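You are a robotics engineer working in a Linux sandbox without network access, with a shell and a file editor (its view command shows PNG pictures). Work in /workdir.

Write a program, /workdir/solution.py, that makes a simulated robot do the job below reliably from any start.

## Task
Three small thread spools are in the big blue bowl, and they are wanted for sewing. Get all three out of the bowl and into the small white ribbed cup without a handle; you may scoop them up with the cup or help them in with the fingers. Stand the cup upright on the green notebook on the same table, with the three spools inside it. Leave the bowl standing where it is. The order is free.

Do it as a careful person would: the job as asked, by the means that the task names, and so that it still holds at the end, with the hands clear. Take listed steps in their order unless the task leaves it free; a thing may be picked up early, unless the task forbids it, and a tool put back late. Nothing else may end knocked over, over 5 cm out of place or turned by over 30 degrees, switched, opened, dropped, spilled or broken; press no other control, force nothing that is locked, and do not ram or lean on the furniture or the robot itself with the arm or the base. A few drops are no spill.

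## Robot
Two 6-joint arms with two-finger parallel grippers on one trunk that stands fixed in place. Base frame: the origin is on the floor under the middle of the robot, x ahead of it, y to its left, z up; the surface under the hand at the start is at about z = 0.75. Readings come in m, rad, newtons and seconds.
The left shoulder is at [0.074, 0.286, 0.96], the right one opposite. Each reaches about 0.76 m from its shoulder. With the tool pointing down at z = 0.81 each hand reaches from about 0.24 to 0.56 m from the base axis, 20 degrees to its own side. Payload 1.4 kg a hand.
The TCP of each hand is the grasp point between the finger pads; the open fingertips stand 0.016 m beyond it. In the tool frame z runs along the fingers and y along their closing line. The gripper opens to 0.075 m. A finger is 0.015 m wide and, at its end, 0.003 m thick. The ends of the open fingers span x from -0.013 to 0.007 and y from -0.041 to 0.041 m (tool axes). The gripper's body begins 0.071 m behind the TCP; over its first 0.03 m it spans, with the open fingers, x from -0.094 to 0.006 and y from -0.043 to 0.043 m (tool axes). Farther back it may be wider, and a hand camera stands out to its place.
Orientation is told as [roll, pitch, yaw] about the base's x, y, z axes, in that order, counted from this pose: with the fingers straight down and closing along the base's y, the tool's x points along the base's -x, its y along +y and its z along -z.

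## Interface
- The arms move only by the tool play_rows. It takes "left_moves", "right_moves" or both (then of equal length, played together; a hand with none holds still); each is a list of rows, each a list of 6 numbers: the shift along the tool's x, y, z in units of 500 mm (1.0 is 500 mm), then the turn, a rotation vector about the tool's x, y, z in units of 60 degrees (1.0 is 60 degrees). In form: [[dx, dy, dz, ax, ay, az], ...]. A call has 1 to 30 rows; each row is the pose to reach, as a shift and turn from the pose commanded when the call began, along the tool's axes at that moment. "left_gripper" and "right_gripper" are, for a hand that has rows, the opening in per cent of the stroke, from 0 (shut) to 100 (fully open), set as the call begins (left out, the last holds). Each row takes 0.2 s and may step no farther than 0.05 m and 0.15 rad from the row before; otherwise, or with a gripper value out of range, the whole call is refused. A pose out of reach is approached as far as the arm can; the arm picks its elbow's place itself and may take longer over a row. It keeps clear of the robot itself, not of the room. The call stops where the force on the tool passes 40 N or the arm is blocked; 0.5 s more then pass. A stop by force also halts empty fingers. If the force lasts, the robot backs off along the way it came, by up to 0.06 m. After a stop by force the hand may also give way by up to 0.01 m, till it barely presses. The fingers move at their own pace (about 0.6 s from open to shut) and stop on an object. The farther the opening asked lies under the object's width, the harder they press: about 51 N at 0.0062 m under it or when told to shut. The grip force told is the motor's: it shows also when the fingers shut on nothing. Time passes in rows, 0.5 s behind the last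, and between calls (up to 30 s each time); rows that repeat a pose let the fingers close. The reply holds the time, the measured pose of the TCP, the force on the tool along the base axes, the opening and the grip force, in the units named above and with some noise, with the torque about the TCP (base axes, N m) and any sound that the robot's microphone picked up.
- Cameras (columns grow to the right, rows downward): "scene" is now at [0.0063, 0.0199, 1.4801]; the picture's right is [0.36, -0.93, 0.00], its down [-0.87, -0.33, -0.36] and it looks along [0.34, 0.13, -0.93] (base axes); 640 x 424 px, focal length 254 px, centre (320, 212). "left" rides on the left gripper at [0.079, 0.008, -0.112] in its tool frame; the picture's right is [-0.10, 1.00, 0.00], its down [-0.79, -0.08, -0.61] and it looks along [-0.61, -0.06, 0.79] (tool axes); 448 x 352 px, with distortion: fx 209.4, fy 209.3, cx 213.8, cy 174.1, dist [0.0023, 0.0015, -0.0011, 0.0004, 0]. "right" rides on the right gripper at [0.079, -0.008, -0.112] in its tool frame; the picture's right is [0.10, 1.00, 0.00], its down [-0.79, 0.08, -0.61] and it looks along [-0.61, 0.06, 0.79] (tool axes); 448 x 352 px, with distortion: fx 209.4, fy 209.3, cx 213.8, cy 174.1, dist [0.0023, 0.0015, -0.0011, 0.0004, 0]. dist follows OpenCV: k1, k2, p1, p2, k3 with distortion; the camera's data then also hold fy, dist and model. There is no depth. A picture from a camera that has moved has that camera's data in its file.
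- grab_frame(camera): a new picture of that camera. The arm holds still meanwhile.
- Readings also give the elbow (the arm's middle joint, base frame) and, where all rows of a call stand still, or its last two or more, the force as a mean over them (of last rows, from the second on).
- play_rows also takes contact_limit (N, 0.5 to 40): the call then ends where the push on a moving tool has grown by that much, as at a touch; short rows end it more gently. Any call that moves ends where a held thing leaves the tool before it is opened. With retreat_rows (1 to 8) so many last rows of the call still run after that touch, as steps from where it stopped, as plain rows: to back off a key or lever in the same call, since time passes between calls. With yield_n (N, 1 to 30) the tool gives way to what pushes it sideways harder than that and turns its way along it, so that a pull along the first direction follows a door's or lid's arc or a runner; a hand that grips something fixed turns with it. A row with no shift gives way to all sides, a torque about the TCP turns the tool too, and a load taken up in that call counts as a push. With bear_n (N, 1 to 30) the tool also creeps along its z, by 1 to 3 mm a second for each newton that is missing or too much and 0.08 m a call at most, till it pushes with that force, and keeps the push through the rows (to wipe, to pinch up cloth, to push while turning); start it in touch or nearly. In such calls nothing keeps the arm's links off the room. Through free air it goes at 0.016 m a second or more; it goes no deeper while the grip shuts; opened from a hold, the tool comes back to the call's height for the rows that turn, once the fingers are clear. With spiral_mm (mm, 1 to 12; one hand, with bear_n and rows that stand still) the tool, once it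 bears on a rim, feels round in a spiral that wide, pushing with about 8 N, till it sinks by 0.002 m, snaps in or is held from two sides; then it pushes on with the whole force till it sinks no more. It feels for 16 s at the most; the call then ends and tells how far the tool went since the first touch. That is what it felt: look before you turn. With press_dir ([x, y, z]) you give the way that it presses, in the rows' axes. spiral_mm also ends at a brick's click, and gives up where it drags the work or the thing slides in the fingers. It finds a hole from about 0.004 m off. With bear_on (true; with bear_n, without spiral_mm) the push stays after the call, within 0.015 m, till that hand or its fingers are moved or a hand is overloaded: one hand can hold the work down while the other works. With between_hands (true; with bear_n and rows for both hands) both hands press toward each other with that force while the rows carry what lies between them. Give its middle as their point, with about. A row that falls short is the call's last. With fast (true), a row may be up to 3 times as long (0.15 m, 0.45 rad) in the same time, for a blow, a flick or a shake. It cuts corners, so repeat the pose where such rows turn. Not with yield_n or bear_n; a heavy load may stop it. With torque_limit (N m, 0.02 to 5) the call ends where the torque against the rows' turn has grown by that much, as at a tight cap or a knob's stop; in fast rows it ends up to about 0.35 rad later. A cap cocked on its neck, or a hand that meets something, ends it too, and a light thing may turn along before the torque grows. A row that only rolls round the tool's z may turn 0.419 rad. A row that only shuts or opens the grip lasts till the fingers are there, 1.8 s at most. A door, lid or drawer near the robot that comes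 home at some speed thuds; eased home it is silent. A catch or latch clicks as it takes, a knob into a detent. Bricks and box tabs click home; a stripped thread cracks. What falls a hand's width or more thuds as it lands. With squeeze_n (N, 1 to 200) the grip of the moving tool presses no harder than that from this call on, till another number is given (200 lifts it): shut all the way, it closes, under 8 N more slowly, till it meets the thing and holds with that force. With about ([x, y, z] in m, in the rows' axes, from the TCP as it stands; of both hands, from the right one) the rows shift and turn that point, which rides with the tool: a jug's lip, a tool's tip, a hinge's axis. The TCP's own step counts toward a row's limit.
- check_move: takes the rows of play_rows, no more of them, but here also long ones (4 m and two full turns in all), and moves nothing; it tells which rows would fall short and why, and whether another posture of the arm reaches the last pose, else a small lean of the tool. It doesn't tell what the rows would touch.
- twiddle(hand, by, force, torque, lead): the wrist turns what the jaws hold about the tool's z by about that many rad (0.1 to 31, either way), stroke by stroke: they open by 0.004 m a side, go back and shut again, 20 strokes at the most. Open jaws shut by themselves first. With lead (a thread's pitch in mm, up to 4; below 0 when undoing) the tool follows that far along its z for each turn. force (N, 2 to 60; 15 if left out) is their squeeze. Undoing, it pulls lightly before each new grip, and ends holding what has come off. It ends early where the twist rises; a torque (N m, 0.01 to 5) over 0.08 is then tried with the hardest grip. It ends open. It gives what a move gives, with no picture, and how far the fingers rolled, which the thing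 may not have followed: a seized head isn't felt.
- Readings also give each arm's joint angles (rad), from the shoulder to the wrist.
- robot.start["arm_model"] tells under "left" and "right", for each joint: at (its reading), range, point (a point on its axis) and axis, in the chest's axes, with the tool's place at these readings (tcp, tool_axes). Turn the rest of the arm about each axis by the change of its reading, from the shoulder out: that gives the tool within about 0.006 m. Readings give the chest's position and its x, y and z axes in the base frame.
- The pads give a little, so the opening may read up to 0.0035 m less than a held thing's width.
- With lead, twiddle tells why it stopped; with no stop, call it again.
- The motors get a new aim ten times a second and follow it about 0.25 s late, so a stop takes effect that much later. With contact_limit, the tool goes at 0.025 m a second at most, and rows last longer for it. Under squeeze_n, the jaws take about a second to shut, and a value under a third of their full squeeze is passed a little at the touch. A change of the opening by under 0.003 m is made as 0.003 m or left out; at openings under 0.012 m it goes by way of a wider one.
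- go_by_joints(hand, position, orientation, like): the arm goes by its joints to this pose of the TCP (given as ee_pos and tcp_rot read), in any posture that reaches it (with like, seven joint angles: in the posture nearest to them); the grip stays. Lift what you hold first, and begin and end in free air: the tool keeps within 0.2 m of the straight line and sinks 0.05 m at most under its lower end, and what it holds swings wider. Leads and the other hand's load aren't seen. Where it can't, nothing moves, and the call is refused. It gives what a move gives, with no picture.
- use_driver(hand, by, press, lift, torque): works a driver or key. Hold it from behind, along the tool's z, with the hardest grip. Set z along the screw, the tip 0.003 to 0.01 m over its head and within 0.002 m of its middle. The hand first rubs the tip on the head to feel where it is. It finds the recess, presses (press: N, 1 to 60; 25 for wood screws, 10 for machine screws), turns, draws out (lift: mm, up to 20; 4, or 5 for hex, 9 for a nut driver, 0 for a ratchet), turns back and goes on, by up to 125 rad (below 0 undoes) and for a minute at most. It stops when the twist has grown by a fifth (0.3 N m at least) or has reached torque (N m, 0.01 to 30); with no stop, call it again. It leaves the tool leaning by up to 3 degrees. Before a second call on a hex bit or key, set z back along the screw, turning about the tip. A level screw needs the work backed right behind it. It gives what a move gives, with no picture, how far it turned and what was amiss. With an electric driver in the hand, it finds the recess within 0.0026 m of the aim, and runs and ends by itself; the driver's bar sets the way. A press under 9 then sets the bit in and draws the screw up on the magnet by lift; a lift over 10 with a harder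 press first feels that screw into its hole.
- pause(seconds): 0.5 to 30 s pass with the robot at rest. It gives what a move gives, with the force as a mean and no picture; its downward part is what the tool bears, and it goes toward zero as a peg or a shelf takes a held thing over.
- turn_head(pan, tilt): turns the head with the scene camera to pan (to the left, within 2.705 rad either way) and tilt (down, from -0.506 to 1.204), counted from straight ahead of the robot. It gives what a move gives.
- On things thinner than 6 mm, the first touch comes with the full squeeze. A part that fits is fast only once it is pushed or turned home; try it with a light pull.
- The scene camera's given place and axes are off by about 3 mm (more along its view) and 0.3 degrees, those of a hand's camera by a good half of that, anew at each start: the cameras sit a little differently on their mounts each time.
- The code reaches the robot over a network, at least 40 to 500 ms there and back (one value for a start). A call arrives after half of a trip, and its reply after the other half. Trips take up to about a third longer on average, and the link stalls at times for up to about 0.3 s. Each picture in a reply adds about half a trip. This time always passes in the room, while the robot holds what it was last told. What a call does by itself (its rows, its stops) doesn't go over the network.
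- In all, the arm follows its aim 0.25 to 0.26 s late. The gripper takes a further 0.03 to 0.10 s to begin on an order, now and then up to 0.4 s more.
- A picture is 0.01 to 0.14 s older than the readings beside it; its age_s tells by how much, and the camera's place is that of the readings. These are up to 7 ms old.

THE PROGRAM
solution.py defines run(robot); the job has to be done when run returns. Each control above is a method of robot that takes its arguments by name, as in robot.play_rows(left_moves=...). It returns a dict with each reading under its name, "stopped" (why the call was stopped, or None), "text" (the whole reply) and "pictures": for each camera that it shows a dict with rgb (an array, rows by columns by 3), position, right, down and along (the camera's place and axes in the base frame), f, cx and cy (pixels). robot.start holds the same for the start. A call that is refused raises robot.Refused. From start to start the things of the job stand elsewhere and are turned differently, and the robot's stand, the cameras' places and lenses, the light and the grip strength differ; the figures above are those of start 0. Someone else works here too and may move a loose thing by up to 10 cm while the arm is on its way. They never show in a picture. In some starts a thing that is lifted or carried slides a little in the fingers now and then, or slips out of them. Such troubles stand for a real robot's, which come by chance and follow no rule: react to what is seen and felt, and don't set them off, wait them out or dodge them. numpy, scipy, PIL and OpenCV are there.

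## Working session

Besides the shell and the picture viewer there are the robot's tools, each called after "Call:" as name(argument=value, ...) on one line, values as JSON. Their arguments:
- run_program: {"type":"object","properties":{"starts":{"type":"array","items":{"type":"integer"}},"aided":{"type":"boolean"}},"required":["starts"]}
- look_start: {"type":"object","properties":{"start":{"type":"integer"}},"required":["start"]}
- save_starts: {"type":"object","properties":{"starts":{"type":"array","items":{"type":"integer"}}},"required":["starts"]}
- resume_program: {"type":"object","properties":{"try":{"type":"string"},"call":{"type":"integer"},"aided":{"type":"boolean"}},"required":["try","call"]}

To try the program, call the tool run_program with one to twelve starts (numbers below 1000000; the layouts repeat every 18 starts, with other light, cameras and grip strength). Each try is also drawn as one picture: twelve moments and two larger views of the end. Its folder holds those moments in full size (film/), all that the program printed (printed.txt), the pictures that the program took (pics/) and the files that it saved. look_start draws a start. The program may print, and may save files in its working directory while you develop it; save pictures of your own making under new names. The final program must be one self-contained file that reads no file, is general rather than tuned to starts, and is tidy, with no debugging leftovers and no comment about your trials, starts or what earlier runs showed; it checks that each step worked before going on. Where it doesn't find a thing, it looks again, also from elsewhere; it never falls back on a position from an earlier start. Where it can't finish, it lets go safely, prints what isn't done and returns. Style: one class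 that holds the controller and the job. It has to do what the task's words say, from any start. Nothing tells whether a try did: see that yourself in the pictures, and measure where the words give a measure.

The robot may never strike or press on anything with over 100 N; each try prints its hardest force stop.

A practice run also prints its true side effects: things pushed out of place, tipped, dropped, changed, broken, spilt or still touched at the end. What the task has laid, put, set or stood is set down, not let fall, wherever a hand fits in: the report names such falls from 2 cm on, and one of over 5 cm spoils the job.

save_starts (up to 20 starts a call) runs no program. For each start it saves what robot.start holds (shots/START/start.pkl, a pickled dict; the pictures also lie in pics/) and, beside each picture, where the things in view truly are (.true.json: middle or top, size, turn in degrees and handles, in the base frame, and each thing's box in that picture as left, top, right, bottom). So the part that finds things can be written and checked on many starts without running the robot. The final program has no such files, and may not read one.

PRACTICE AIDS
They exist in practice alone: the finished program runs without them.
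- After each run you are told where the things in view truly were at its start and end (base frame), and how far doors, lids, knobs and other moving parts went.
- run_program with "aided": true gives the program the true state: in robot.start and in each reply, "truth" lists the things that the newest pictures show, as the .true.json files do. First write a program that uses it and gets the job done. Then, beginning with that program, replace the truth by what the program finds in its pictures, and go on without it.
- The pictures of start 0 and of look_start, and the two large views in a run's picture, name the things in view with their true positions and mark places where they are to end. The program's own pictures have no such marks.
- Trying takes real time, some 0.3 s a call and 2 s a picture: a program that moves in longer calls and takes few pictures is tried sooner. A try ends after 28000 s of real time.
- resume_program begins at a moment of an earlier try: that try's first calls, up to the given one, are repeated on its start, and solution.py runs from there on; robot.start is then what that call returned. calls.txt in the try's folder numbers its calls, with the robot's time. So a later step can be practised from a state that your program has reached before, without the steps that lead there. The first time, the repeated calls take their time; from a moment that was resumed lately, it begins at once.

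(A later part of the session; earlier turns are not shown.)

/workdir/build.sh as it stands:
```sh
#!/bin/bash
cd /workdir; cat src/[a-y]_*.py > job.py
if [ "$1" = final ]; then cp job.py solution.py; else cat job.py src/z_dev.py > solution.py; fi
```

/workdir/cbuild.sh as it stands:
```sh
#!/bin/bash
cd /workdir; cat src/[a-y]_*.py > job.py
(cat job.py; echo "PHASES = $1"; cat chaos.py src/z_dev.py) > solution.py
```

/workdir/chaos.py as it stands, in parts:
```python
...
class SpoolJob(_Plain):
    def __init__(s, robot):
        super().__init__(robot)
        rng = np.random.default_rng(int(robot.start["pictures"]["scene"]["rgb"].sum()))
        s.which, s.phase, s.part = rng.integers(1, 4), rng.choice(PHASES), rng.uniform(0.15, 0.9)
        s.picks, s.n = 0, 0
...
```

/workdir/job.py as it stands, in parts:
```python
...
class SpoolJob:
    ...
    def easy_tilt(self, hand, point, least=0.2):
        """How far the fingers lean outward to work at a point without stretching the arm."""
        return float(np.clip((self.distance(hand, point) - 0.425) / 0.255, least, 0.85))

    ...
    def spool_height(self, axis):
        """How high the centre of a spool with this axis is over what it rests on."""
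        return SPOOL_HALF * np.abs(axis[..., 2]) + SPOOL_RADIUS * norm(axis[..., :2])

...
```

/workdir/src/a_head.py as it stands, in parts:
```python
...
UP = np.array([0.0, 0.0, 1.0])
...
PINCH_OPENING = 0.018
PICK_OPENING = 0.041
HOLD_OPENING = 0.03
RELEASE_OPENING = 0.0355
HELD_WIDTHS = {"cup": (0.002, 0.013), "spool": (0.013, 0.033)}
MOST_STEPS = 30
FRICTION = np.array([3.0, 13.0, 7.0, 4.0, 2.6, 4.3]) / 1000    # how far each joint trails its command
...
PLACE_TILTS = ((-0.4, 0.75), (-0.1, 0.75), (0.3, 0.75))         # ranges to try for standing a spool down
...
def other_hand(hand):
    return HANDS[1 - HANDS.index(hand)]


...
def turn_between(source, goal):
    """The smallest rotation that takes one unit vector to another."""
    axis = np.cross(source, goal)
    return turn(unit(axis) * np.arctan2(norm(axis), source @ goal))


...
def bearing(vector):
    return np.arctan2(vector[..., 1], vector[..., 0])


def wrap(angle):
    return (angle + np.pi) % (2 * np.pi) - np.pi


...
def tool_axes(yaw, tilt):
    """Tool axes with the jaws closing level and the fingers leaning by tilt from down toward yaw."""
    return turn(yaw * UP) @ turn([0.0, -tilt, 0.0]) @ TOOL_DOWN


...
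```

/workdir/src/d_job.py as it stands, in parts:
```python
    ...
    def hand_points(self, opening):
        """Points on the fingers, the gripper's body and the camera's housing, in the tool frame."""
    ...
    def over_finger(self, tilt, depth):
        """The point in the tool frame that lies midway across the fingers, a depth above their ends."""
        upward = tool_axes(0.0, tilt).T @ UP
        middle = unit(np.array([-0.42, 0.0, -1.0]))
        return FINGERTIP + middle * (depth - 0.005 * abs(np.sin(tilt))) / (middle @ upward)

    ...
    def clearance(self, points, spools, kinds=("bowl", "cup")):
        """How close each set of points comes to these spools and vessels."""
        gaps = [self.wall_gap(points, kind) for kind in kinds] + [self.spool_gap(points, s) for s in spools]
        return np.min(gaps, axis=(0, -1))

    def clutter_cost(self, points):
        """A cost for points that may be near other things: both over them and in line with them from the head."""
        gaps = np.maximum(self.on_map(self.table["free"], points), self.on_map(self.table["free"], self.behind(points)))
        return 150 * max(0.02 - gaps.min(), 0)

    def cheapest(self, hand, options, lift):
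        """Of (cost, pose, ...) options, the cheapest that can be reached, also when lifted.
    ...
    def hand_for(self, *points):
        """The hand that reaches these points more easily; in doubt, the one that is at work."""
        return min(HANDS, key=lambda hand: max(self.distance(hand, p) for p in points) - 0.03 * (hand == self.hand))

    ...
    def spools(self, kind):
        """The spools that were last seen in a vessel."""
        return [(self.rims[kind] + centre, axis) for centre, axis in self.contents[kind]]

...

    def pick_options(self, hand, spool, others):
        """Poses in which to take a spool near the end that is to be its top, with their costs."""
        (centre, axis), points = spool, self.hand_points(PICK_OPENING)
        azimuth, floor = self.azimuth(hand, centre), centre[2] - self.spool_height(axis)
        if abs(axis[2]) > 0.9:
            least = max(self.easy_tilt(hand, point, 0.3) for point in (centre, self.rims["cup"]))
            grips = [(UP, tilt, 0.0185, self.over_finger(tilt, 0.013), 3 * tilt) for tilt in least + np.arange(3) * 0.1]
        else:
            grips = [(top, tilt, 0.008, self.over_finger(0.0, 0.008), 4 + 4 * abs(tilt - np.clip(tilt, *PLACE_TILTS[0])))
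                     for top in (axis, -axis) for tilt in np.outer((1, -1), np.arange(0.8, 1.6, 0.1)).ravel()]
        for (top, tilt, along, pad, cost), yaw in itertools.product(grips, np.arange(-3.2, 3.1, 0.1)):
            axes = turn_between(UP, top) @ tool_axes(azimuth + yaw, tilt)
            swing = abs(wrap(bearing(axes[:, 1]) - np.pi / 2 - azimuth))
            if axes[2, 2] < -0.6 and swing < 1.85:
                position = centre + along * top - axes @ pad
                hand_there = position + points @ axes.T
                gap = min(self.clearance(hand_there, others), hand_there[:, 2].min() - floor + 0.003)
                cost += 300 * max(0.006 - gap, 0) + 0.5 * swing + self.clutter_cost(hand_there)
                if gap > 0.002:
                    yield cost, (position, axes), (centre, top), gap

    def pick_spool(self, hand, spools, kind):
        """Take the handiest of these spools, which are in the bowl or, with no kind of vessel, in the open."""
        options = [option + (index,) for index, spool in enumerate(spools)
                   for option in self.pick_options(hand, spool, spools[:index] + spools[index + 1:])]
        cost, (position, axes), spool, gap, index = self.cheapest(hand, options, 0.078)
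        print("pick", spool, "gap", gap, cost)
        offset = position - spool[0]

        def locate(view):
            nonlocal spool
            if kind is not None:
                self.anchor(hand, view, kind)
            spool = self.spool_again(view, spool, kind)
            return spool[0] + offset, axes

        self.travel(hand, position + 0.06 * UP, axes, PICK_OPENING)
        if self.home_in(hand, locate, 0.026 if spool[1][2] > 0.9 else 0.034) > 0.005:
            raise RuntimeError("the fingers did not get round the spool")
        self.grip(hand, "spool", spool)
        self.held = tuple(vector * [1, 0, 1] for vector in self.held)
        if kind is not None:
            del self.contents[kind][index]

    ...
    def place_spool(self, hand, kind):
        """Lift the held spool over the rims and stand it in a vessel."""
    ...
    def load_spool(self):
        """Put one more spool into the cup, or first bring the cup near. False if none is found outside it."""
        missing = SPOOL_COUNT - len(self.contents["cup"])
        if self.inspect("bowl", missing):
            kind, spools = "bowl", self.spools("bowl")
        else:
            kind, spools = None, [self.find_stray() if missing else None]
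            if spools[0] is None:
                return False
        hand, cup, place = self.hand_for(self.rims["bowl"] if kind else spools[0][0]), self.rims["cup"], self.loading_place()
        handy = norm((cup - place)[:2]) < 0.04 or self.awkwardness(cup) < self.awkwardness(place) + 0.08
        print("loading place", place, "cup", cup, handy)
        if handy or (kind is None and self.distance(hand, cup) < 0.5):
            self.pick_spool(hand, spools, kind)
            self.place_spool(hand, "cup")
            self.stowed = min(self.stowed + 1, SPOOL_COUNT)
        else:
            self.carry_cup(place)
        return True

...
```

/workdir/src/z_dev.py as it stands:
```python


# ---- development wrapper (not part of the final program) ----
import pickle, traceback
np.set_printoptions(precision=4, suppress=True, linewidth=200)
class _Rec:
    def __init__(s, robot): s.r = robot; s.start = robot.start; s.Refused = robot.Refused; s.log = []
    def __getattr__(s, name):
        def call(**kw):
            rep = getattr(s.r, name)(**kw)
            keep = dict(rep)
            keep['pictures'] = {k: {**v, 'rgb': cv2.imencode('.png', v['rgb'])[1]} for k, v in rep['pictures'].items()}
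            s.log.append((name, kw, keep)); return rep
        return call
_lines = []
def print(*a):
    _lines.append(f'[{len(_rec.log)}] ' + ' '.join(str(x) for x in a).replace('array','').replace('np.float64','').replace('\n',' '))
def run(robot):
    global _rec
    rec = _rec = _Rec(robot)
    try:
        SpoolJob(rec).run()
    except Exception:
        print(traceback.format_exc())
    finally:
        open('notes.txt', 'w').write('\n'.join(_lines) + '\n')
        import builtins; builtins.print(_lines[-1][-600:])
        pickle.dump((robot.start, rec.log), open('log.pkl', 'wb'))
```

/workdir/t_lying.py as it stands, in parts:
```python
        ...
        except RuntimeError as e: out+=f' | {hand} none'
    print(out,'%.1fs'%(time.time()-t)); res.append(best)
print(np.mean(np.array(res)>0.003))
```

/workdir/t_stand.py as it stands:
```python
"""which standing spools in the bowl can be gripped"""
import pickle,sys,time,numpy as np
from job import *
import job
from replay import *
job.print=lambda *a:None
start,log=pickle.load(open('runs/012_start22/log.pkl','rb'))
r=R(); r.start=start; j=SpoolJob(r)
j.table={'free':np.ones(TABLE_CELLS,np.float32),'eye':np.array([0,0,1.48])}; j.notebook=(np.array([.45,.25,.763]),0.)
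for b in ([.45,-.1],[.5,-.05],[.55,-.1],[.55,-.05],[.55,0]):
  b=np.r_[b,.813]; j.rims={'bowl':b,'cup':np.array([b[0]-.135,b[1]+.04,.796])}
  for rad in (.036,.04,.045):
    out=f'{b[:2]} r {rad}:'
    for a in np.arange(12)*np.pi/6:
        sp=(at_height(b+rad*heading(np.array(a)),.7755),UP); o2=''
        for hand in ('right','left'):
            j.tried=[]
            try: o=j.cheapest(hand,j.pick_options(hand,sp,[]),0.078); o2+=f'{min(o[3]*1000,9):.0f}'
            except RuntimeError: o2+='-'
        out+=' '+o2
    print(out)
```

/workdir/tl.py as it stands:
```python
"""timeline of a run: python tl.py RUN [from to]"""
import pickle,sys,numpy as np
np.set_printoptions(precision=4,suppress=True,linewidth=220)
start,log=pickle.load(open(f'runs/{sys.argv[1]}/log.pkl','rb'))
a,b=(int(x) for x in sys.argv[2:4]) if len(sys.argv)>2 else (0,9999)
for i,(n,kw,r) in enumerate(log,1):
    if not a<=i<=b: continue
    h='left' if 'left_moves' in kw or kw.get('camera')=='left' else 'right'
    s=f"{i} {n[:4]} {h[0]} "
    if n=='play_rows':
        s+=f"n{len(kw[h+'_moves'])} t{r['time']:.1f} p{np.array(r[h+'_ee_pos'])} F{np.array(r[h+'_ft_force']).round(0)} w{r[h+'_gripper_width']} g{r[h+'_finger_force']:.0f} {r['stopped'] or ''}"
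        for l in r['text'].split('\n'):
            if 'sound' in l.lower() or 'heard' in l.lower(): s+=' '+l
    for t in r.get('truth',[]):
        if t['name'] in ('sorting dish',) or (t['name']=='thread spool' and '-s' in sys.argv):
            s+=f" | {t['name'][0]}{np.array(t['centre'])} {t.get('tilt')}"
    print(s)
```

```bash
cd /workdir && python - <<'EOF'
p='src/a_head.py'; s=open(p).read()
s=s.replace("PICK_OPENING = 0.041\n","SPOOL_GRIPS = ((0.041, 0.013), (0.036, 0.008))   # opening and depth: the roomy grip, and one for tight places\n")
open(p,'w').write(s)
p='src/d_job.py'; s=open(p).read()
a=s.index('    def pick_options('); b=s.index('        print("pick"')
s=s[:a]+'''    def pick_options(self, hand, spool, others, opening, depth):
        """Clear poses in which to take a spool near the end that is to be its top, with their costs."""
        (centre, axis), points = spool, self.hand_points(opening)
        azimuth, floor = self.azimuth(hand, centre), centre[2] - self.spool_height(axis)
        if abs(axis[2]) > 0.9:
            easy = max(self.easy_tilt(hand, point, 0.3) for point in (centre, self.rims["cup"]))
            grips = [(UP, tilt, 0.0185, self.over_finger(tilt, depth), 3 * tilt + 15 * max(easy - tilt, 0))
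                     for tilt in easy + np.arange(-4, 4) * 0.1]
        else:
            grips = [(top, tilt, along, self.over_finger(0.0, 0.65 * depth),
                      6 + 4 * abs(tilt - np.clip(tilt, *PLACE_TILTS[0])) - 150 * along)
                     for top, along in itertools.product((axis, -axis), (0.003, 0.013))
                     for tilt in np.outer((1, -1), np.arange(0.8, 1.6, 0.1)).ravel()]
        for (top, tilt, along, pad, cost), yaw in itertools.product(grips, np.arange(-3.2, 3.1, 0.1)):
            axes = turn_between(UP, top) @ tool_axes(azimuth + yaw, tilt)
            swing = abs(wrap(bearing(axes[:, 1]) - np.pi / 2 - azimuth))
            if axes[2, 2] < -0.6 and abs(axes[2, 1]) < 0.55 and swing < 1.85:
                position = centre + along * top - axes @ pad
                hand_there = position + points @ axes.T
                gap = min(self.clearance(hand_there, others), hand_there[:, 2].min() - floor + 0.003)
                if gap > 0.002:
                    cost += 300 * max(0.006 - gap, 0) + 0.5 * swing + self.clutter_cost(hand_there)
                    yield cost, (position, axes), (centre, top), gap

    def choose_grip(self, spools):
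        """The hand, the opening and the option with which one of these spools is best taken."""
        first = self.hand_for(np.mean([centre for centre, _ in spools], axis=0))
        for hand, (opening, depth) in itertools.product((first, other_hand(first)), SPOOL_GRIPS):
            options = [option + (index,) for index, spool in enumerate(spools)
                       for option in self.pick_options(hand, spool, spools[:index] + spools[index + 1:], opening, depth)]
            with contextlib.suppress(RuntimeError):
                return hand, opening, self.cheapest(hand, options, 0.078)
        raise RuntimeError("the fingers have no room round any spool")

    def pick_spool(self, spools, kind):
        """Take the handiest of these spools, which are in the bowl or, with no kind of vessel, in the open."""
        hand, opening, (cost, (position, axes), spool, gap, index) = self.choose_grip(spools)
'''+s[b:]
s=s.replace("axes, PICK_OPENING)","axes, opening)")
s=s.replace('''            self.pick_spool(hand, spools, kind)
            self.place_spool(hand, "cup")''','''            self.pick_spool(spools, kind)
            self.place_spool(self.hand, "cup")''')
open(p,'w').write(s)

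s=open('t_lying.py').read()
a=s.index("    for hand in ('right','left'):"); b=s.index("    print(out,")
s=s[:a]+'''    j.tried=[]
    try:
        hand,op,o=j.choose_grip([sp]); (p,A),(cc,top)=o[1],o[2]
        j.load='spool'; j.held=((cc-p)@A,top@A); up=np.arctan2(-j.held[1][0],-j.held[1][2])
        out+=f" | {hand} {op} cost {o[0]:.1f} gap {o[3]*1000:.0f} z {A[:,2].round(2)} lean {abs(up-np.clip(up,*PLACE_TILTS[0])):.2f}"; best=1
    except RuntimeError as e: out+=f' | none'
'''+s[b:]
open('t_lying.py','w').write(s)
s=open('t_stand.py').read()
a=s.index("        for hand in ('right','left'):"); b=s.index("        out+=' '+o2")
s=s[:a]+'''        j.tried=[]
        try: hand,op,o=j.choose_grip([sp]); o2=f'{hand[0] if op<.04 else hand[0].upper()}{min(o[3]*1000,9):.0f}'
        except RuntimeError: o2='--'
'''+s[b:]
open('t_stand.py','w').write(s)
EOF
./build.sh; python t_stand.py; python t_lying.py 40
```

```text
[ 0.45 -0.1 ] r 0.036: R6 R9 R6 R6 R6 R6 R7 R9 R7 R6 R6 R6
[ 0.45 -0.1 ] r 0.04: R7 R6 R7 R7 R7 R7 R7 R6 R7 R7 R7 R7
[ 0.45 -0.1 ] r 0.045: R5 R5 R5 R6 R6 R3 R2 R2 R2 R3 R6 R6
[ 0.5  -0.05] r 0.036: R8 R9 R8 R6 R6 R7 R6 R9 R6 R7 R5 R6
[ 0.5  -0.05] r 0.04: R7 R9 R7 R6 R7 R7 R6 R7 R7 R7 R7 R6
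[ 0.5  -0.05] r 0.045: R6 R8 R7 R7 R6 R3 R2 R3 R2 R2 R4 R7
[ 0.55 -0.1 ] r 0.036: R9 R9 R8 R6 R6 R7 R7 R8 R7 R4 R6 R6
[ 0.55 -0.1 ] r 0.04: R8 R9 R7 R6 R6 R6 R7 R6 R7 R3 R6 R7
[ 0.55 -0.1 ] r 0.045: R7 R7 R7 R6 R2 r5 R2 R4 R3 r3 R3 R7
[ 0.55 -0.05] r 0.036: R9 R9 R9 R6 R5 R5 R6 R8 R7 R6 R6 R6
[ 0.55 -0.05] r 0.04: R7 R9 R7 R6 R5 R2 R6 R6 R6 R2 R5 R6
[ 0.55 -0.05] r 0.045: R7 R8 R7 R5 r5 l2 R2 r6 r5 L3 R2 R7
[0.55 0.  ] r 0.036: R9 R9 L6 L2 L6 R2 R6 R6 R6 R2 R6 R6
[0.55 0.  ] r 0.04: R7 R9 L4 l4 L4 r4 R4 R4 R4 r4 R4 R6
[0.55 0.  ] r 0.045: R5 R8 l5 R5 l4 l4 r4 r4 r4 L5 r4 R4
320
bowl [ 0.5  -0.05] r 39 at 1.2 axis 3.0: | right 0.036 cost 10.7 gap 2 z [ 0.32  0.31 -0.9 ] lean 0.90 0.4s
bowl [ 0.45 -0.1 ] r 28 at 1.5 axis 2.6: | right 0.041 cost 10.6 gap 3 z [ 0.29 -0.03 -0.96] lean 0.90 0.2s
bowl [ 0.5 -0.1] r 38 at -2.2 axis 2.4: | none 0.9s
bowl [0.45 0.  ] r 25 at 3.0 axis 1.0: | right 0.041 cost 8.8 gap 4 z [-0.03  0.22 -0.98] lean 1.00 0.2s
bowl [0.5 0. ] r 21 at -2.4 axis 0.4: | right 0.041 cost 8.6 gap 3 z [ 0.27  0.05 -0.96] lean 0.90 0.2s
bowl [ 0.5  -0.05] r 36 at 1.0 axis 0.8: | right 0.041 cost 6.3 gap 4 z [ 0.49  0.5  -0.72] lean 0.40 0.2s
bowl [ 0.45 -0.1 ] r 26 at 0.8 axis 0.9: | right 0.041 cost 6.2 gap 5 z [ 0.45  0.53 -0.72] lean 0.40 0.2s
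bowl [ 0.5  -0.05] r 36 at -2.2 axis 3.0: | right 0.036 cost 10.1 gap 2 z [ 0.33 -0.32 -0.89] lean 0.80 0.4s
bowl [ 0.55 -0.1 ] r 28 at 0.6 axis 1.7: | right 0.041 cost 12.0 gap 2 z [ 0.26 -0.04 -0.96] lean 1.10 0.3s
bowl [ 0.55 -0.1 ] r 34 at 0.5 axis 3.0: | right 0.041 cost 7.3 gap 5 z [ 0.45 -0.03 -0.89] lean 0.70 0.2s
bowl [ 0.45 -0.05] r 12 at 0.1 axis 0.4: | right 0.041 cost 6.8 gap 5 z [ 0.5   0.2  -0.84] lean 0.60 0.2s
bowl [ 0.5  -0.05] r 14 at -2.9 axis 1.9: | right 0.041 cost 8.4 gap 7 z [-0.09  0.25 -0.96] lean 0.90 0.3s
bowl [0.55 0.  ] r 23 at 2.4 axis 1.4: | none 1.1s
bowl [ 0.5  -0.05] r 36 at -1.3 axis 2.0: | right 0.041 cost 7.6 gap 2 z [ 0.38 -0.59 -0.71] lean 0.40 0.3s
bowl [0.55 0.  ] r 21 at -1.4 axis 0.8: | right 0.036 cost 7.8 gap 5 z [ 0.38  0.14 -0.91] lean 0.80 0.5s
bowl [ 0.5  -0.05] r 21 at 3.1 axis 0.5: | right 0.041 cost 8.5 gap 3 z [ 0.19  0.23 -0.96] lean 0.90 0.2s
bowl [0.5 0. ] r 34 at -1.7 axis 2.5: | left 0.041 cost 8.1 gap 3 z [ 0.22 -0.31 -0.93] lean 0.80 0.7s
bowl [0.55 0.  ] r 26 at -1.1 axis 2.5: | right 0.036 cost 9.2 gap 4 z [ 0.52 -0.2  -0.83] lean 0.60 0.6s
bowl [ 0.5 -0.1] r 36 at -1.2 axis 2.7: | right 0.041 cost 7.8 gap 3 z [ 0.46 -0.3  -0.84] lean 0.60 0.2s
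bowl [0.55 0.  ] r 35 at -0.4 axis 0.9: | right 0.036 cost 7.5 gap 4 z [ 0.46  0.21 -0.87] lean 0.70 0.4s
bowl [0.5 0. ] r 19 at -1.3 axis 2.6: | right 0.041 cost 8.1 gap 4 z [ 0.4  -0.21 -0.89] lean 0.70 0.2s
bowl [0.55 0.  ] r 26 at -0.7 axis 0.7: | right 0.036 cost 7.1 gap 4 z [ 0.54  0.19 -0.82] lean 0.60 0.4s
bowl [ 0.55 -0.05] r 28 at 1.9 axis 3.0: | right 0.041 cost 10.2 gap 2 z [ 0.38  0.11 -0.92] lean 0.80 0.2s
bowl [0.55 0.  ] r 34 at -2.3 axis 1.5: | none 1.0s
bowl [0.5 0. ] r 23 at 1.9 axis 1.9: | right 0.041 cost 7.2 gap 3 z [-0.13  0.69 -0.71] lean 0.40 0.2s
bowl [0.5 0. ] r 31 at -3.0 axis 2.6: | left 0.036 cost 9.2 gap 6 z [ 0.13 -0.31 -0.94] lean 0.90 0.9s
bowl [ 0.55 -0.05] r 23 at -0.8 axis 2.4: | right 0.041 cost 8.2 gap 2 z [ 0.48 -0.27 -0.83] lean 0.60 0.2s
bowl [0.45 0.  ] r 27 at -2.3 axis 2.6: | right 0.041 cost 9.9 gap 3 z [ 0.02 -0.1  -0.99] lean 1.10 0.2s
bowl [ 0.45 -0.1 ] r 22 at 2.0 axis 0.5: | right 0.041 cost 8.0 gap 4 z [ 0.27  0.26 -0.93] lean 0.80 0.2s
bowl [ 0.55 -0.1 ] r 12 at -0.8 axis 1.0: | right 0.041 cost 8.0 gap 4 z [ 0.25  0.27 -0.93] lean 0.80 0.2s
bowl [0.45 0.  ] r 27 at 2.4 axis 1.2: | right 0.041 cost 8.2 gap 3 z [ 0.03  0.47 -0.88] lean 0.70 0.2s
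bowl [ 0.45 -0.05] r 12 at 2.8 axis 0.3: | right 0.041 cost 7.9 gap 6 z [ 0.24  0.13 -0.96] lean 0.90 0.2s
bowl [ 0.5  -0.05] r 31 at 0.6 axis 1.4: | right 0.041 cost 7.8 gap 4 z [ 0.15  0.43 -0.89] lean 0.70 0.2s
bowl [0.55 0.  ] r 21 at -2.5 axis 2.5: | left 0.036 cost 7.3 gap 4 z [ 0.27 -0.41 -0.87] lean 0.70 1.0s
bowl [ 0.5 -0.1] r 31 at -2.8 axis 1.7: | right 0.041 cost 10.8 gap 3 z [-0.2   0.24 -0.95] lean 0.90 0.2s
bowl [ 0.55 -0.1 ] r 24 at 2.2 axis 0.8: | right 0.041 cost 8.3 gap 3 z [ 0.18  0.34 -0.92] lean 0.80 0.2s
bowl [ 0.55 -0.1 ] r 32 at -0.6 axis 0.2: | right 0.041 cost 7.5 gap 3 z [ 0.55  0.03 -0.84] lean 0.60 0.2s
bowl [ 0.55 -0.1 ] r 33 at 1.5 axis 2.2: | right 0.036 cost 8.8 gap 2 z [-0.02  0.55 -0.84] lean 0.70 0.6s
bowl [0.55 0.  ] r 32 at -2.1 axis 1.2: | none 1.2s
bowl [ 0.45 -0.05] r 38 at -3.1 axis 1.4: | none 0.8s
0.875
```

```bash
cd /workdir && awk -F'[][]' '$2>=114 && $2<=250' runs/012_start23/notes.txt | grep -v " home \| left " | cut -c1-250; python ev.py 012_start23 | cut -c1-200;  python tl.py 012_start23 114 118 -s | cut -c1-260;  python tl.py 012_start23 150 163 -s | cut -c1-260
```

```text
[114] CHAOS 2 2 0.6672533805816309 [ 0.4225 -0.0258  0.8738]
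[120] survey {'bowl': ([ 0.5008, -0.0515,  0.813 ]), 'cup': ([ 0.3698, -0.0022,  0.796 ])} (([0.424, 0.32 , 0.763]), (0.6))
[122] inspect cup [(([ 0.0098,  0.0176, -0.017 ]), ([ 0., -0.,  1.])), (([-0.013 , -0.0034, -0.0246]), ([-0.9967,  0.0775,  0.0221]))]
[124] inspect bowl [(([ 0.0203, -0.0304, -0.0375]), ([-0., -0.,  1.]))]
[124] loading place [0.368 0.    0.75 ] cup [ 0.3698 -0.0022  0.796 ] True
[124] pick (([ 0.521 , -0.0819,  0.7755]), ([0., 0., 1.])) gap 0.005888468370150245 1.4324739506396529
[137] slot [ 0.0106 -0.0213 -0.0395] gap -0.0038187779236912925 4.207570119532137 held (([ 0.0021, -0.    ,  0.0224]), ([-0.317 ,  0.    , -0.9484]))
[162] Setback: the spool did not go into the cup.
[162] slot [ 0.    0.   -0.06] gap 0.032405428741340066 0.03997691789963711 held (([ 0.0021, -0.    ,  0.0224]), ([-0.317 ,  0.    , -0.9484]))
[191] down [ 0.001  -0.0004 -0.0005] [2.0, 1.7, 8.0]
[195] survey {'bowl': ([ 0.5008, -0.0514,  0.813 ]), 'cup': ([ 0.3699, -0.0025,  0.796 ])} (([0.424, 0.32 , 0.763]), (0.6))
[197] inspect cup [(([ 0.0083,  0.0221, -0.017 ]), ([-0., -0.,  1.]))]
[204] inspect bowl [(([-0.0009, -0.0014, -0.0375]), ([-0.,  0.,  1.]))]
[204] loading place [0.368 0.    0.75 ] cup [ 0.3699 -0.0025  0.796 ] True
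[204] pick (([ 0.5   , -0.0529,  0.7755]), ([0., 0., 1.])) gap 0.02790792650510062 1.1355907398905776
[216] slot [ 0.0091 -0.0182 -0.0395] gap 0.0027781166433268477 0.667115891973409 held (([0.0008, 0.    , 0.0215]), ([-0.3021,  0.    , -0.9532]))
[237] down [ 0.0007 -0.0006 -0.0004] [1.0, 1.7, 9.0]
[241] inspect cup [(([ 0.0097, -0.0176, -0.017 ]), ([-0., -0.,  1.])), (([ 0.0085,  0.0222, -0.017 ]), ([-0., -0.,  1.])), (([-0.0168,  0.0048, -0.017 ]), ([-0., -0.,  1.]))]
[243] inspect bowl []
[249] inspect cup [(([ 0.0095, -0.0182, -0.017 ]), ([0., 0., 1.])), (([ 0.0093,  0.0213, -0.017 ]), ([-0.,  0.,  1.])), (([-0.0168,  0.0045, -0.017 ]), ([ 0., -0.,  1.]))]
[249] pinch [-0.029  -0.028   0.0021] gap 0.0036128528370338777 2.37032914345274
== 012_start23
115 spool tilts [90]
147 spool tilts [95]
150 spool tilts [96]
154 spool tilts [97]
156 spool tilts [98]
158 spool tilts [99]
160 spool tilts [100]
161 spool tilts [112]
162 spool tilts [115]
163 spool tilts [145]
231 spool tilts [148]
232 spool tilts [149]
233 spool tilts [180]
259 spool tilts [179]
263 spool tilts [178]
281 spool tilts [177]
286 spool tilts [178]
288 spool tilts [179]
290 spool tilts [180]
114 play r n11 t134.9 p[ 0.4216 -0.0229  0.8732] F[ 6.  3. -0.] w0.0269 g58  | t[ 0.52  -0.08   0.775] 0 | s[0.368 0.    0.773] 0 | t[ 0.423 -0.018  0.851] 0 | t[0.381 0.014 0.779] 0
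115 play r n4 t136.3 p[ 0.4214 -0.0228  0.873 ] F[ 3.  2. -1.] w0.0398 g0  | t[ 0.52  -0.08   0.775] 0 | s[0.368 0.    0.773] 0 | t[ 0.356 -0.004  0.772] 90 | t[0.377 0.018 0.779] 0
116 play r n4 t138.1 p[ 0.4202 -0.0225  0.8735] F[ 5.  2. -0.] w0.0 g45  | t[ 0.52  -0.08   0.775] 0 | s[0.368 0.    0.773] 0 | t[ 0.356 -0.004  0.772] 90 | t[0.377 0.018 0.779] 0
117 play r n3 t139.3 p[ 0.4211 -0.0229  0.8733] F[ 2.  1. -0.] w0.0179 g0  | t[ 0.52  -0.08   0.775] 0 | s[0.368 0.    0.773] 0 | t[ 0.356 -0.004  0.772] 90 | t[0.377 0.018 0.779] 0
118 play r n30 t146.0 p[ 0.2319 -0.4865  0.9861] F[-2.  4. -2.] w0.0179 g0  | t[ 0.52  -0.08   0.775] 0 | s[0.368 0.    0.773] 0 | t[ 0.356 -0.004  0.772] 90 | t[0.377 0.018 0.779] 0
150 play r n1 t183.1 p[ 0.3763 -0.02    0.828 ] F[3. 3. 1.] w0.0269 g58  | t[ 0.38  -0.019  0.807] 0 | s[0.368 0.    0.773] 0 | t[ 0.357 -0.002  0.774] 96 | t[0.377 0.019 0.779] 0
151 play r n1 t184.0 p[ 0.3761 -0.0206  0.8271] F[-4. -4.  3.] w0.0269 g58  | t[ 0.38  -0.02   0.807] 0 | s[0.368 0.    0.773] 0 | t[ 0.357 -0.002  0.774] 96 | t[0.377 0.019 0.779] 0
152 play r n1 t184.8 p[ 0.3758 -0.02    0.8272] F[1. 0. 3.] w0.0269 g58  | t[ 0.38  -0.02   0.807] 0 | s[0.368 0.    0.773] 0 | t[ 0.357 -0.002  0.774] 96 | t[0.377 0.019 0.779] 0
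153 grab r  | t[ 0.38  -0.02   0.807] 0 | s[0.368 0.    0.773] 0 | t[ 0.357 -0.002  0.774] 96 | t[0.377 0.019 0.779] 0
154 play r n1 t186.4 p[ 0.376  -0.0199  0.827 ] F[2. 1. 4.] w0.0269 g58  | t[ 0.38  -0.02   0.807] 0 | s[0.368 0.    0.773] 0 | t[ 0.357 -0.002  0.774] 97 | t[0.378 0.019 0.779] 0
155 play r n1 t187.2 p[ 0.3765 -0.0209  0.827 ] F[1. 2. 6.] w0.0269 g58  | t[ 0.38  -0.02   0.807] 0 | s[0.368 0.    0.773] 0 | t[ 0.357 -0.002  0.774] 97 | t[0.377 0.019 0.779] 0
156 play r n1 t188.0 p[ 0.3757 -0.0201  0.8269] F[2. 1. 5.] w0.0269 g58  | t[ 0.38  -0.02   0.807] 0 | s[0.368 0.    0.773] 0 | t[ 0.357 -0.002  0.774] 98 | t[0.377 0.019 0.779] 0
157 grab r  | t[ 0.38  -0.02   0.807] 0 | s[0.368 0.    0.773] 0 | t[ 0.357 -0.002  0.774] 98 | t[0.377 0.019 0.779] 0
158 play r n1 t189.6 p[ 0.3755 -0.0206  0.8264] F[-2. -3.  4.] w0.0269 g58  | t[ 0.381 -0.021  0.806] 0 | s[0.368 0.    0.773] 0 | t[ 0.358 -0.002  0.775] 99 | t[0.377 0.02  0.779] 0
159 play r n1 t190.3 p[ 0.3758 -0.021   0.8264] F[2. 1. 6.] w0.0269 g58  | t[ 0.381 -0.021  0.806] 0 | s[0.368 0.    0.773] 0 | t[ 0.358 -0.002  0.775] 99 | t[0.377 0.02  0.779] 0
160 play r n1 t191.2 p[ 0.3756 -0.0209  0.8263] F[2. 1. 6.] w0.0269 g58  | t[ 0.381 -0.021  0.806] 0 | s[0.368 0.    0.773] 0 | t[ 0.358 -0.002  0.775] 100 | t[0.377 0.02  0.779] 0
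161 play r n2 t192.2 p[ 0.3805 -0.0176  0.8251] F[ 0.  1. 10.] w0.0269 g58  | t[ 0.386 -0.018  0.806] 2 | s[0.368 0.    0.773] 0 | t[0.361 0.001 0.778] 112 | t[0.378 0.021 0.779] 0
162 play r n2 t193.4 p[ 0.38   -0.0174  0.8247] F[-3. -3.  8.] w0.0269 g58  | t[ 0.386 -0.018  0.805] 2 | s[0.368 0.    0.773] 0 | t[0.361 0.001 0.779] 115 | t[0.377 0.022 0.78 ] 1
163 play r n4 t195.5 p[ 0.3752 -0.0203  0.8698] F[-3. -3. -3.] w0.0269 g58  | t[ 0.379 -0.02   0.848] 1 | s[ 0.368 -0.001  0.773] 0 | t[ 0.355 -0.01   0.783] 145 | t[0.376 0.022 0.779] 0
```

```bash
cd /workdir && sed -i 's/^MOST_STEPS = 30/MOST_STEPS = 22/' src/a_head.py && sed -i 's/rng.uniform(0.15, 0.9)/rng.uniform(*PARTS)/' chaos.py && sed -i 's/echo "PHASES = $1"/echo "PHASES = $1"; echo "PARTS = $2"/' cbuild.sh && ./cbuild.sh "[2]" "(0.12, 0.33)" && python -c "import solution"
```

```text
(no output)
```

Call:
run_program(starts=[22,25,27,28,29,30], aided=true)

```text
start 22: the program ran to its end; ended at 308 s after 261 calls; force stops 0; side effects: none; picture: runs/014_start22/film.png
truly, at the start (base frame, m): thread spool middle [0.47, -0.13, 0.775], turned 90.0 degrees; sorting dish middle [0.503, -0.321, 0.773], turned 127.0 degrees; thread spool middle [0.47, -0.07, 0.775], turned 90.0 degrees; thread spool middle [0.42, -0.1, 0.775], turned 90.0 degrees; notebook middle [0.367, 0.238, 0.756], turned 126.0 degrees; washing bowl middle [0.45, -0.1, 0.781], turned 90.0 degrees; roller drum middle [0.575, 0.1, 0.766], turned to 0.6 degrees (shut 0.0, open 360.0); rubber roller middle [0.584, 0.034, 0.762], turned 98.0 degrees; felt pen cap middle [0.631, -0.365, 0.888], turned -141.0 degrees; gel pen cap middle [0.642, -0.347, 0.882], turned 172.0 degrees; felt pen cap middle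 [0.631, -0.384, 0.894], turned -91.0 degrees; ballpoint pen cap middle [0.656, -0.337, 0.876], turned 127.0 degrees; lined note slip middle [0.575, 0.255, 0.75], its own corners [[0.607, 0.188, 0.75], [0.618, 0.315, 0.75], [0.543, 0.322, 0.75], [0.532, 0.195, 0.75]], 100% lying open; felt pen cap middle [0.642, -0.401, 0.886], turned -41.0 degrees; felt pen middle [0.64, -0.366, 0.827], turned -141.0 degrees
truly, at the end (base frame, m): thread spool middle [0.349, 0.244, 0.792], turned -94.0 degrees; sorting dish middle [0.365, 0.236, 0.786], turned -149.0 degrees; thread spool middle [0.365, 0.219, 0.792], turned 147.0 degrees; thread spool middle [0.378, 0.245, 0.792], turned -162.0 degrees; notebook middle [0.367, 0.238, 0.756], turned 126.0 degrees; rubber stamp middle [0.56, 0.385, 0.789], turned 105.0 degrees; ink pad lid middle [0.578, 0.578, 0.752], turned to 180.0 degrees (shut 0.0, open 180.0); plywood tag middle [0.59, 0.475, 0.751], turned 170.0 degrees; felt pen cap middle [0.631, -0.384, 0.894], turned -91.0 degrees; felt pen cap middle [0.642, -0.401, 0.886], turned -41.0 degrees; felt pen cap middle [0.631, -0.365, 0.888], turned -141.0 degrees
truly, parts that move: roller drum turns from 0 (shut) to 360 (open) degrees: 0.6 at the start, 0.6 to 0.6 on the way, 0.6 at the end; ink pad lid turns from 0 (shut) to 180 (open) degrees: 180 at the start, 180 to 180 on the way, 180 at the end
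[261] Done: the cup stands on the notebook with all three spools in it. 1

start 25: the program ran to its end; ended at 456 s after 373 calls; force stops 0; side effects: none; picture: runs/014_start25/film.png
truly, at the start (base frame, m): thread spool middle [0.52, -0.13, 0.775], turned 90.0 degrees; sorting dish middle [0.417, -0.335, 0.773], turned 80.0 degrees; thread spool middle [0.52, -0.07, 0.775], turned 90.0 degrees; thread spool middle [0.47, -0.1, 0.775], turned 90.0 degrees; notebook middle [0.416, 0.143, 0.756], turned 166.0 degrees; washing bowl middle [0.5, -0.1, 0.781], turned 90.0 degrees; felt pen cap middle [0.682, -0.365, 0.888], turned -141.0 degrees; felt pen cap middle [0.681, -0.383, 0.894], turned -91.0 degrees; gel pen cap middle [0.692, -0.347, 0.882], turned 172.0 degrees; ballpoint pen cap middle [0.706, -0.337, 0.876], turned 128.0 degrees; roller drum middle [0.625, 0.1, 0.766], turned to 0.6 degrees (shut 0.0, open 360.0); felt pen cap middle [0.692, -0.4, 0.886], turned -41.0 degrees; rubber roller middle [0.634, 0.034, 0.762], turned 98.0 degrees; felt pen middle [0.691, -0.366, 0.827], turned -141.0 degrees; felt pen middle [0.69, -0.381, 0.83], turned -91.0 degrees; permanent marker cap middle [0.72, -0.373, 0.877], turned 90.0 degrees
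truly, at the end (base frame, m): thread spool middle [0.426, 0.13, 0.792], turned -106.0 degrees; sorting dish middle [0.416, 0.148, 0.786], turned 146.0 degrees; thread spool middle [0.426, 0.164, 0.792], turned 135.0 degrees; thread spool middle [0.394, 0.151, 0.792], turned 79.0 degrees; notebook middle [0.416, 0.143, 0.756], turned 166.0 degrees
truly, parts that move: roller drum turns from 0 (shut) to 360 (open) degrees: 0.6 at the start, 0.6 to 0.6 on the way, 0.6 at the end
[373] Done: the cup stands on the notebook with all three spools in it. 3

start 27: the program ran to its end; ended at 315 s after 246 calls; force stops 0; side effects: none; picture: runs/014_start27/film.png
truly, at the start (base frame, m): thread spool middle [0.52, -0.03, 0.775], turned 90.0 degrees; sorting dish middle [0.489, -0.235, 0.773], turned 119.0 degrees; thread spool middle [0.52, 0.03, 0.775], turned 90.0 degrees; thread spool middle [0.47, 0.0, 0.775], turned 90.0 degrees; notebook middle [0.409, 0.237, 0.756], turned -175.0 degrees; washing bowl middle [0.5, 0.0, 0.781], turned 90.0 degrees; roller drum middle [0.625, 0.2, 0.766], turned to 0.6 degrees (shut 0.0, open 360.0); rubber roller middle [0.634, 0.134, 0.762], turned 98.0 degrees; felt pen cap middle [0.682, -0.265, 0.888], turned -141.0 degrees; felt pen cap middle [0.681, -0.283, 0.894], turned -91.0 degrees; gel pen cap middle [0.692, -0.247, 0.882], turned 172.0 degrees; ballpoint pen cap middle [0.706, -0.237, 0.876], turned 128.0 degrees; felt pen cap middle [0.692, -0.3, 0.886], turned -41.0 degrees; felt pen middle [0.691, -0.266, 0.827], turned -141.0 degrees; felt pen middle [0.69, -0.281, 0.83], turned -91.0 degrees
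truly, at the end (base frame, m): thread spool middle [0.378, 0.229, 0.792], turned 112.0 degrees; sorting dish middle [0.397, 0.234, 0.786], turned -169.0 degrees; thread spool middle [0.413, 0.224, 0.792], turned -160.0 degrees; thread spool middle [0.4, 0.252, 0.792], turned 135.0 degrees; notebook middle [0.409, 0.237, 0.756], turned -175.0 degrees; rubber stamp middle [0.61, 0.485, 0.789], turned 105.0 degrees
truly, parts that move: roller drum turns from 0 (shut) to 360 (open) degrees: 0.6 at the start, 0.6 to 0.6 on the way, 0.6 at the end
[246] Done: the cup stands on the notebook with all three spools in it. 1

start 28: the program ran to its end; ended at 354 s after 265 calls; force stops 0; side effects: none; picture: runs/014_start28/film.png
truly, at the start (base frame, m): thread spool middle [0.52, -0.13, 0.775], turned 90.0 degrees; sorting dish middle [0.385, -0.295, 0.773], turned 1.0 degrees; thread spool middle [0.52, -0.07, 0.775], turned 90.0 degrees; thread spool middle [0.47, -0.1, 0.775], turned 90.0 degrees; notebook middle [0.449, 0.211, 0.756], turned 70.0 degrees; washing bowl middle [0.5, -0.1, 0.781], turned 90.0 degrees; felt pen cap middle [0.681, -0.365, 0.888], turned -141.0 degrees; felt pen cap middle [0.681, -0.384, 0.894], turned -91.0 degrees; gel pen cap middle [0.692, -0.347, 0.882], turned 172.0 degrees; roller drum middle [0.625, 0.1, 0.766], turned to 0.6 degrees (shut 0.0, open 360.0); felt pen cap middle [0.692, -0.401, 0.886], turned -41.0 degrees; ballpoint pen cap middle [0.706, -0.337, 0.876], turned 127.0 degrees; rubber roller middle [0.634, 0.034, 0.762], turned 98.0 degrees; felt pen middle [0.69, -0.366, 0.827], turned -141.0 degrees; felt pen middle [0.69, -0.381, 0.83], turned -91.0 degrees
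truly, at the end (base frame, m): thread spool middle [0.469, 0.201, 0.792], turned -100.0 degrees; sorting dish middle [0.451, 0.215, 0.786], turned 71.0 degrees; thread spool middle [0.454, 0.234, 0.792], turned 158.0 degrees; thread spool middle [0.443, 0.203, 0.785], turned -155.0 degrees; notebook middle [0.449, 0.211, 0.756], turned 70.0 degrees
truly, parts that move: roller drum turns from 0 (shut) to 360 (open) degrees: 0.6 at the start, 0.6 to 0.6 on the way, 0.6 at the end; ink pad lid turns from 0 (shut) to 180 (open) degrees: 180 at the start, 180 to 180 on the way, 180 at the end
[265] Done: the cup stands on the notebook with all three spools in it. 1

start 29: the program ran to its end; ended at 303 s after 257 calls; force stops 0; side effects: none; picture: runs/014_start29/film.png
truly, at the start (base frame, m): thread spool middle [0.52, -0.08, 0.775], turned 90.0 degrees; sorting dish middle [0.513, -0.313, 0.773], turned -123.0 degrees; thread spool middle [0.52, -0.02, 0.775], turned 90.0 degrees; thread spool middle [0.47, -0.05, 0.775], turned 90.0 degrees; notebook middle [0.417, 0.237, 0.756], turned 125.0 degrees; washing bowl middle [0.5, -0.05, 0.781], turned 90.0 degrees; felt pen cap middle [0.681, -0.315, 0.888], turned -141.0 degrees; felt pen cap middle [0.681, -0.334, 0.894], turned -91.0 degrees; gel pen cap middle [0.692, -0.297, 0.882], turned 172.0 degrees; felt pen cap middle [0.692, -0.351, 0.886], turned -41.0 degrees; ballpoint pen cap middle [0.706, -0.287, 0.876], turned 127.0 degrees; roller drum middle [0.625, 0.15, 0.766], turned to 0.6 degrees (shut 0.0, open 360.0); rubber roller middle [0.634, 0.084, 0.762], turned 98.0 degrees; felt pen middle [0.69, -0.316, 0.827], turned -141.0 degrees; felt pen middle [0.69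, -0.331, 0.83], turned -91.0 degrees; permanent marker cap middle [0.72, -0.324, 0.877], turned 90.0 degrees
truly, at the end (base frame, m): thread spool middle [0.395, 0.24, 0.792], turned 139.0 degrees; sorting dish middle [0.413, 0.244, 0.786], turned -42.0 degrees; thread spool middle [0.431, 0.237, 0.792], turned -147.0 degrees; thread spool middle [0.416, 0.262, 0.792], turned 144.0 degrees; notebook middle [0.417, 0.237, 0.756], turned 125.0 degrees
truly, parts that move: roller drum turns from 0 (shut) to 360 (open) degrees: 0.6 at the start, 0.6 to 0.6 on the way, 0.6 at the end
[257] Done: the cup stands on the notebook with all three spools in it. 1

start 30: the program ran to its end; ended at 321 s after 263 calls; force stops 0; side effects: none; picture: runs/014_start30/film.png
truly, at the start (base frame, m): thread spool middle [0.57, -0.13, 0.775], turned 90.0 degrees; sorting dish middle [0.537, -0.369, 0.773], turned 93.0 degrees; thread spool middle [0.57, -0.07, 0.775], turned 90.0 degrees; thread spool middle [0.52, -0.1, 0.775], turned 90.0 degrees; notebook middle [0.484, 0.15, 0.756], turned -127.0 degrees; washing bowl middle [0.55, -0.1, 0.781], turned 90.0 degrees
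truly, at the end (base frame, m): thread spool middle [0.496, 0.136, 0.792], turned -120.0 degrees; sorting dish middle [0.479, 0.146, 0.786], turned 159.0 degrees; thread spool middle [0.487, 0.164, 0.792], turned 109.0 degrees; thread spool middle [0.458, 0.147, 0.792], turned 105.0 degrees; notebook middle [0.484, 0.15, 0.756], turned -127.0 degrees
truly, parts that move: roller drum turns from 0 (shut) to 360 (open) degrees: 0.6 at the start, 0.6 to 0.6 on the way, 0.6 at the end
[263] Done: the cup stands on the notebook with all three spools in it. 2
```

```bash
cd /workdir && for s in 22 25 27 28 29 30; do echo "== $s"; grep -E "CHAOS|Setback|pick|stray|slot" runs/014_start$s/notes.txt | awk '/CHAOS/{f=1} f' | cut -c1-175 | head -14; python ev.py 014_start$s | grep -E "bowl|notebook|STOP" | cut -c1-150; done
```

```text
== 22
[74] CHAOS 1 2 0.16210842428501152 [ 0.3935 -0.0872  0.8802]
[76] Setback: the spool has left the fingers.
[83] pick (([ 0.4638, -0.0721,  0.7755]), ([0., 0., 1.])) gap 0.006001670151621683 1.1000000000000014
[94] slot [-0.0091 -0.0122 -0.0395] gap 0.0030901764945295254 1.320409709898531 held (([ 0.0003, -0.    ,  0.0239]), ([-0.2945,  0.    , -0.9556]))
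[119] pick (([ 0.46  , -0.1357,  0.7755]), ([0., 0., 1.])) gap 0.0061776910987269475 1.449999999999999
[132] slot [-0.0091  0.0182 -0.0395] gap 0.0036741069303889763 0.603417403466191 held (([ 0.0045, -0.    ,  0.0268]), ([-0.2917,  0.    , -0.9565]))
[161] pick (([ 0.4363, -0.1013,  0.7679]), ([-0.9529,  0.302 ,  0.0266])) gap 0.004726771534578202 7.62817550959781
[177] slot [ 0.0228 -0.0061 -0.0395] gap -0.0033110436776534295 10.71038503053795 held (([-0.0129, -0.    ,  0.0124]), ([ 0.9024,  0.    , -0.4308]))
== 25
[66] CHAOS 1 2 0.14341109987580342 [ 0.45   -0.0881  0.8775]
[68] Setback: the spool has left the fingers.
[75] pick (([ 0.5215, -0.0672,  0.7755]), ([0., 0., 1.])) gap 0.005889402848445309 1.2650001899921506
[86] slot [ 0.0137  0.0122 -0.0395] gap 0.0029698906176718718 0.6011779741594824 held (([0.0055, 0.    , 0.0239]), ([-0.3542, -0.    , -0.935 ]))
[113] pick (([ 0.5208, -0.1275,  0.7755]), ([0., 0., 1.])) gap 0.005651830811780379 1.5044507564658853
[126] slot [ 0.0061 -0.0182 -0.0395] gap 0.0015001856405268948 1.60828113058297 held (([0.001 , 0.    , 0.0212]), ([-0.2787, -0.    , -0.9604]))
[156] pick (([ 0.5043, -0.0916,  0.768 ]), ([-0.9911,  0.1328,  0.0086])) gap 0.005262544200176131 7.357246242076284
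[171] slot [-0.0182  0.0106 -0.0395] gap -0.0033214978132360927 9.845914141361297 held (([-0.0153,  0.    ,  0.0131]), ([ 0.9135,  0.    , -0.4061]))
[185] Setback: the right hand could not be lined up.
[185] slot [ 0.    0.   -0.06] gap 0.010883864501839202 9.209656339146562 held (([-0.0145,  0.0003,  0.0102]), ([ 0.9135,  0.    , -0.4061]))
[217] pick (([ 0.5038, -0.0987,  0.768 ]), ([ 0.0074, -0.9992,  0.0388])) gap 0.005971674782248024 7.435647025447598
[235] slot [-0.0213  0.0106 -0.0395] gap -0.0032027302599194466 10.28481649376666 held (([-0.0145, -0.    ,  0.0123]), ([ 0.9058, -0.    , -0.4234]))
[248] Setback: the cup is not seen where it was.
[248] slot [ 0.    0.   -0.06] gap 0.019280801051852384 11.632094920907694 held (([-0.0145, -0.    ,  0.0123]), ([ 0.9058, -0.    , -0.4234]))
235 washing bowl moved [ 0.5   -0.1    0.781] [0.005 0.001 0.   ] tcp [ 0.501 -0.123  0.77 ]
== 27
[70] CHAOS 1 2 0.24474632593278692 [ 0.4423 -0.0031  0.8763]
[72] Setback: the spool has left the fingers.
[79] pick (([0.4697, 0.0003, 0.7755]), ([0., 0., 1.])) gap 0.011887585975756673 1.1765259470865843
[88] slot [ 0.0137  0.0122 -0.0395] gap 0.0026881102871018805 0.7052379266877844 held (([0.0015, 0.    , 0.0228]), ([-0.3335, -0.    , -0.9427]))
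[115] pick (([0.5198, 0.0335, 0.7755]), ([0., 0., 1.])) gap 0.011130574813115586 1.6833326085097642
[127] slot [ 0.0046 -0.0167 -0.0395] gap 0.001851771782491091 1.8200757945468469 held (([0.004 , 0.    , 0.0216]), ([-0.5307,  0.    , -0.8476]))
[154] pick (([ 0.5208, -0.0266,  0.7755]), ([0., 0., 1.])) gap 0.005977088658051934 1.9116855327343443
[167] slot [-0.0167  0.0076 -0.0395] gap 0.0025270054196038804 1.075411000730166 held (([0.0057, 0.    , 0.0222]), ([-0.5132, -0.    , -0.8582]))
== 28
[69] CHAOS 1 2 0.28060476242056687 [ 0.4431 -0.0887  0.8812]
[71] Setback: the spool has left the fingers.
[78] pick (([ 0.5192, -0.0677,  0.7755]), ([0., 0., 1.])) gap 0.006695288538686263 1.1025572662405565
[89] slot [ 0.0137  0.0137 -0.0395] gap 0.003289017244675852 0.5986876749064967 held (([0.0025, 0.    , 0.0238]), ([-0.3532, -0.    , -0.9356]))
[118] pick (([ 0.5183, -0.1284,  0.7755]), ([0., 0., 1.])) gap 0.0060641208969682385 1.449999999999999
[127] slot [ 0.003  -0.0167 -0.0395] gap 0.0033713824313550606 1.4968165664949458 held (([0.0014, 0.    , 0.0218]), ([-0.2828, -0.    , -0.9591]))
[156] pick (([ 0.5018, -0.0959,  0.768 ]), ([-0.9891,  0.147 ,  0.0041])) gap 0.0052852203725838294 7.3546000876632815
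[172] slot [-0.0182  0.0106 -0.0395] gap -0.003312893553515786 10.102812597967823 held (([-0.0151,  0.    ,  0.013 ]), ([ 0.929 ,  0.    , -0.3696]))
== 29
[77] CHAOS 1 2 0.3243119317792677 [ 0.4498 -0.0468  0.8766]
[79] Setback: the spool has left the fingers.
[86] pick (([ 0.4712, -0.0443,  0.7755]), ([0., 0., 1.])) gap 0.009902248424987036 1.1499999999999988
[96] slot [ 0.0137  0.0106 -0.0395] gap 0.003213424327155282 0.760111591149124 held (([ 0.0023, -0.    ,  0.0238]), ([-0.2932,  0.    , -0.956 ]))
[126] pick (([ 0.5242, -0.018 ,  0.7755]), ([0., 0., 1.])) gap 0.008508813963287258 1.3894628866409275
[137] slot [ 0.0076 -0.0182 -0.0395] gap 0.0019460441434484784 1.1247896073901058 held (([0.0045, 0.    , 0.0222]), ([-0.4589,  0.    , -0.8885]))
[166] pick (([ 0.5253, -0.0782,  0.7755]), ([0., 0., 1.])) gap 0.006690660203966718 1.5648975840527313
[177] slot [-0.0167  0.0091 -0.0395] gap 0.0019493521488597363 1.0982129490927377 held (([0.002, 0.   , 0.021]), ([-0.3359, -0.    , -0.9419]))
== 30
[86] CHAOS 1 2 0.28185413256166514 [ 0.4962 -0.0937  0.8771]
[88] Setback: the spool has left the fingers.
[95] pick (([ 0.5652, -0.0725,  0.7755]), ([0., 0., 1.])) gap 0.007678732618113523 1.5172589645180286
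[107] slot [ 0.0152  0.0122 -0.0395] gap 0.002942320099253302 0.5772450039602972 held (([0.0072, 0.    , 0.0235]), ([-0.4961, -0.    , -0.8682]))
[135] pick (([ 0.566 , -0.1326,  0.7755]), ([0., 0., 1.])) gap 0.0056879427148883955 1.6626026240597247
[146] slot [ 0.0076 -0.0182 -0.0395] gap 0.003438428222596973 0.8064430555066793 held (([0.0058, 0.    , 0.0229]), ([-0.4092,  0.    , -0.9124]))
[173] pick (([ 0.5006, -0.0911,  0.7755]), ([0., 0., 1.])) gap 0.0020069352416455964 2.44791942750632
[185] slot [-0.0182  0.0091 -0.0395] gap 0.0026416283815140873 0.5315356287714342 held (([ 0.0026, -0.    ,  0.0246]), ([-0.3296,  0.    , -0.9441]))
```

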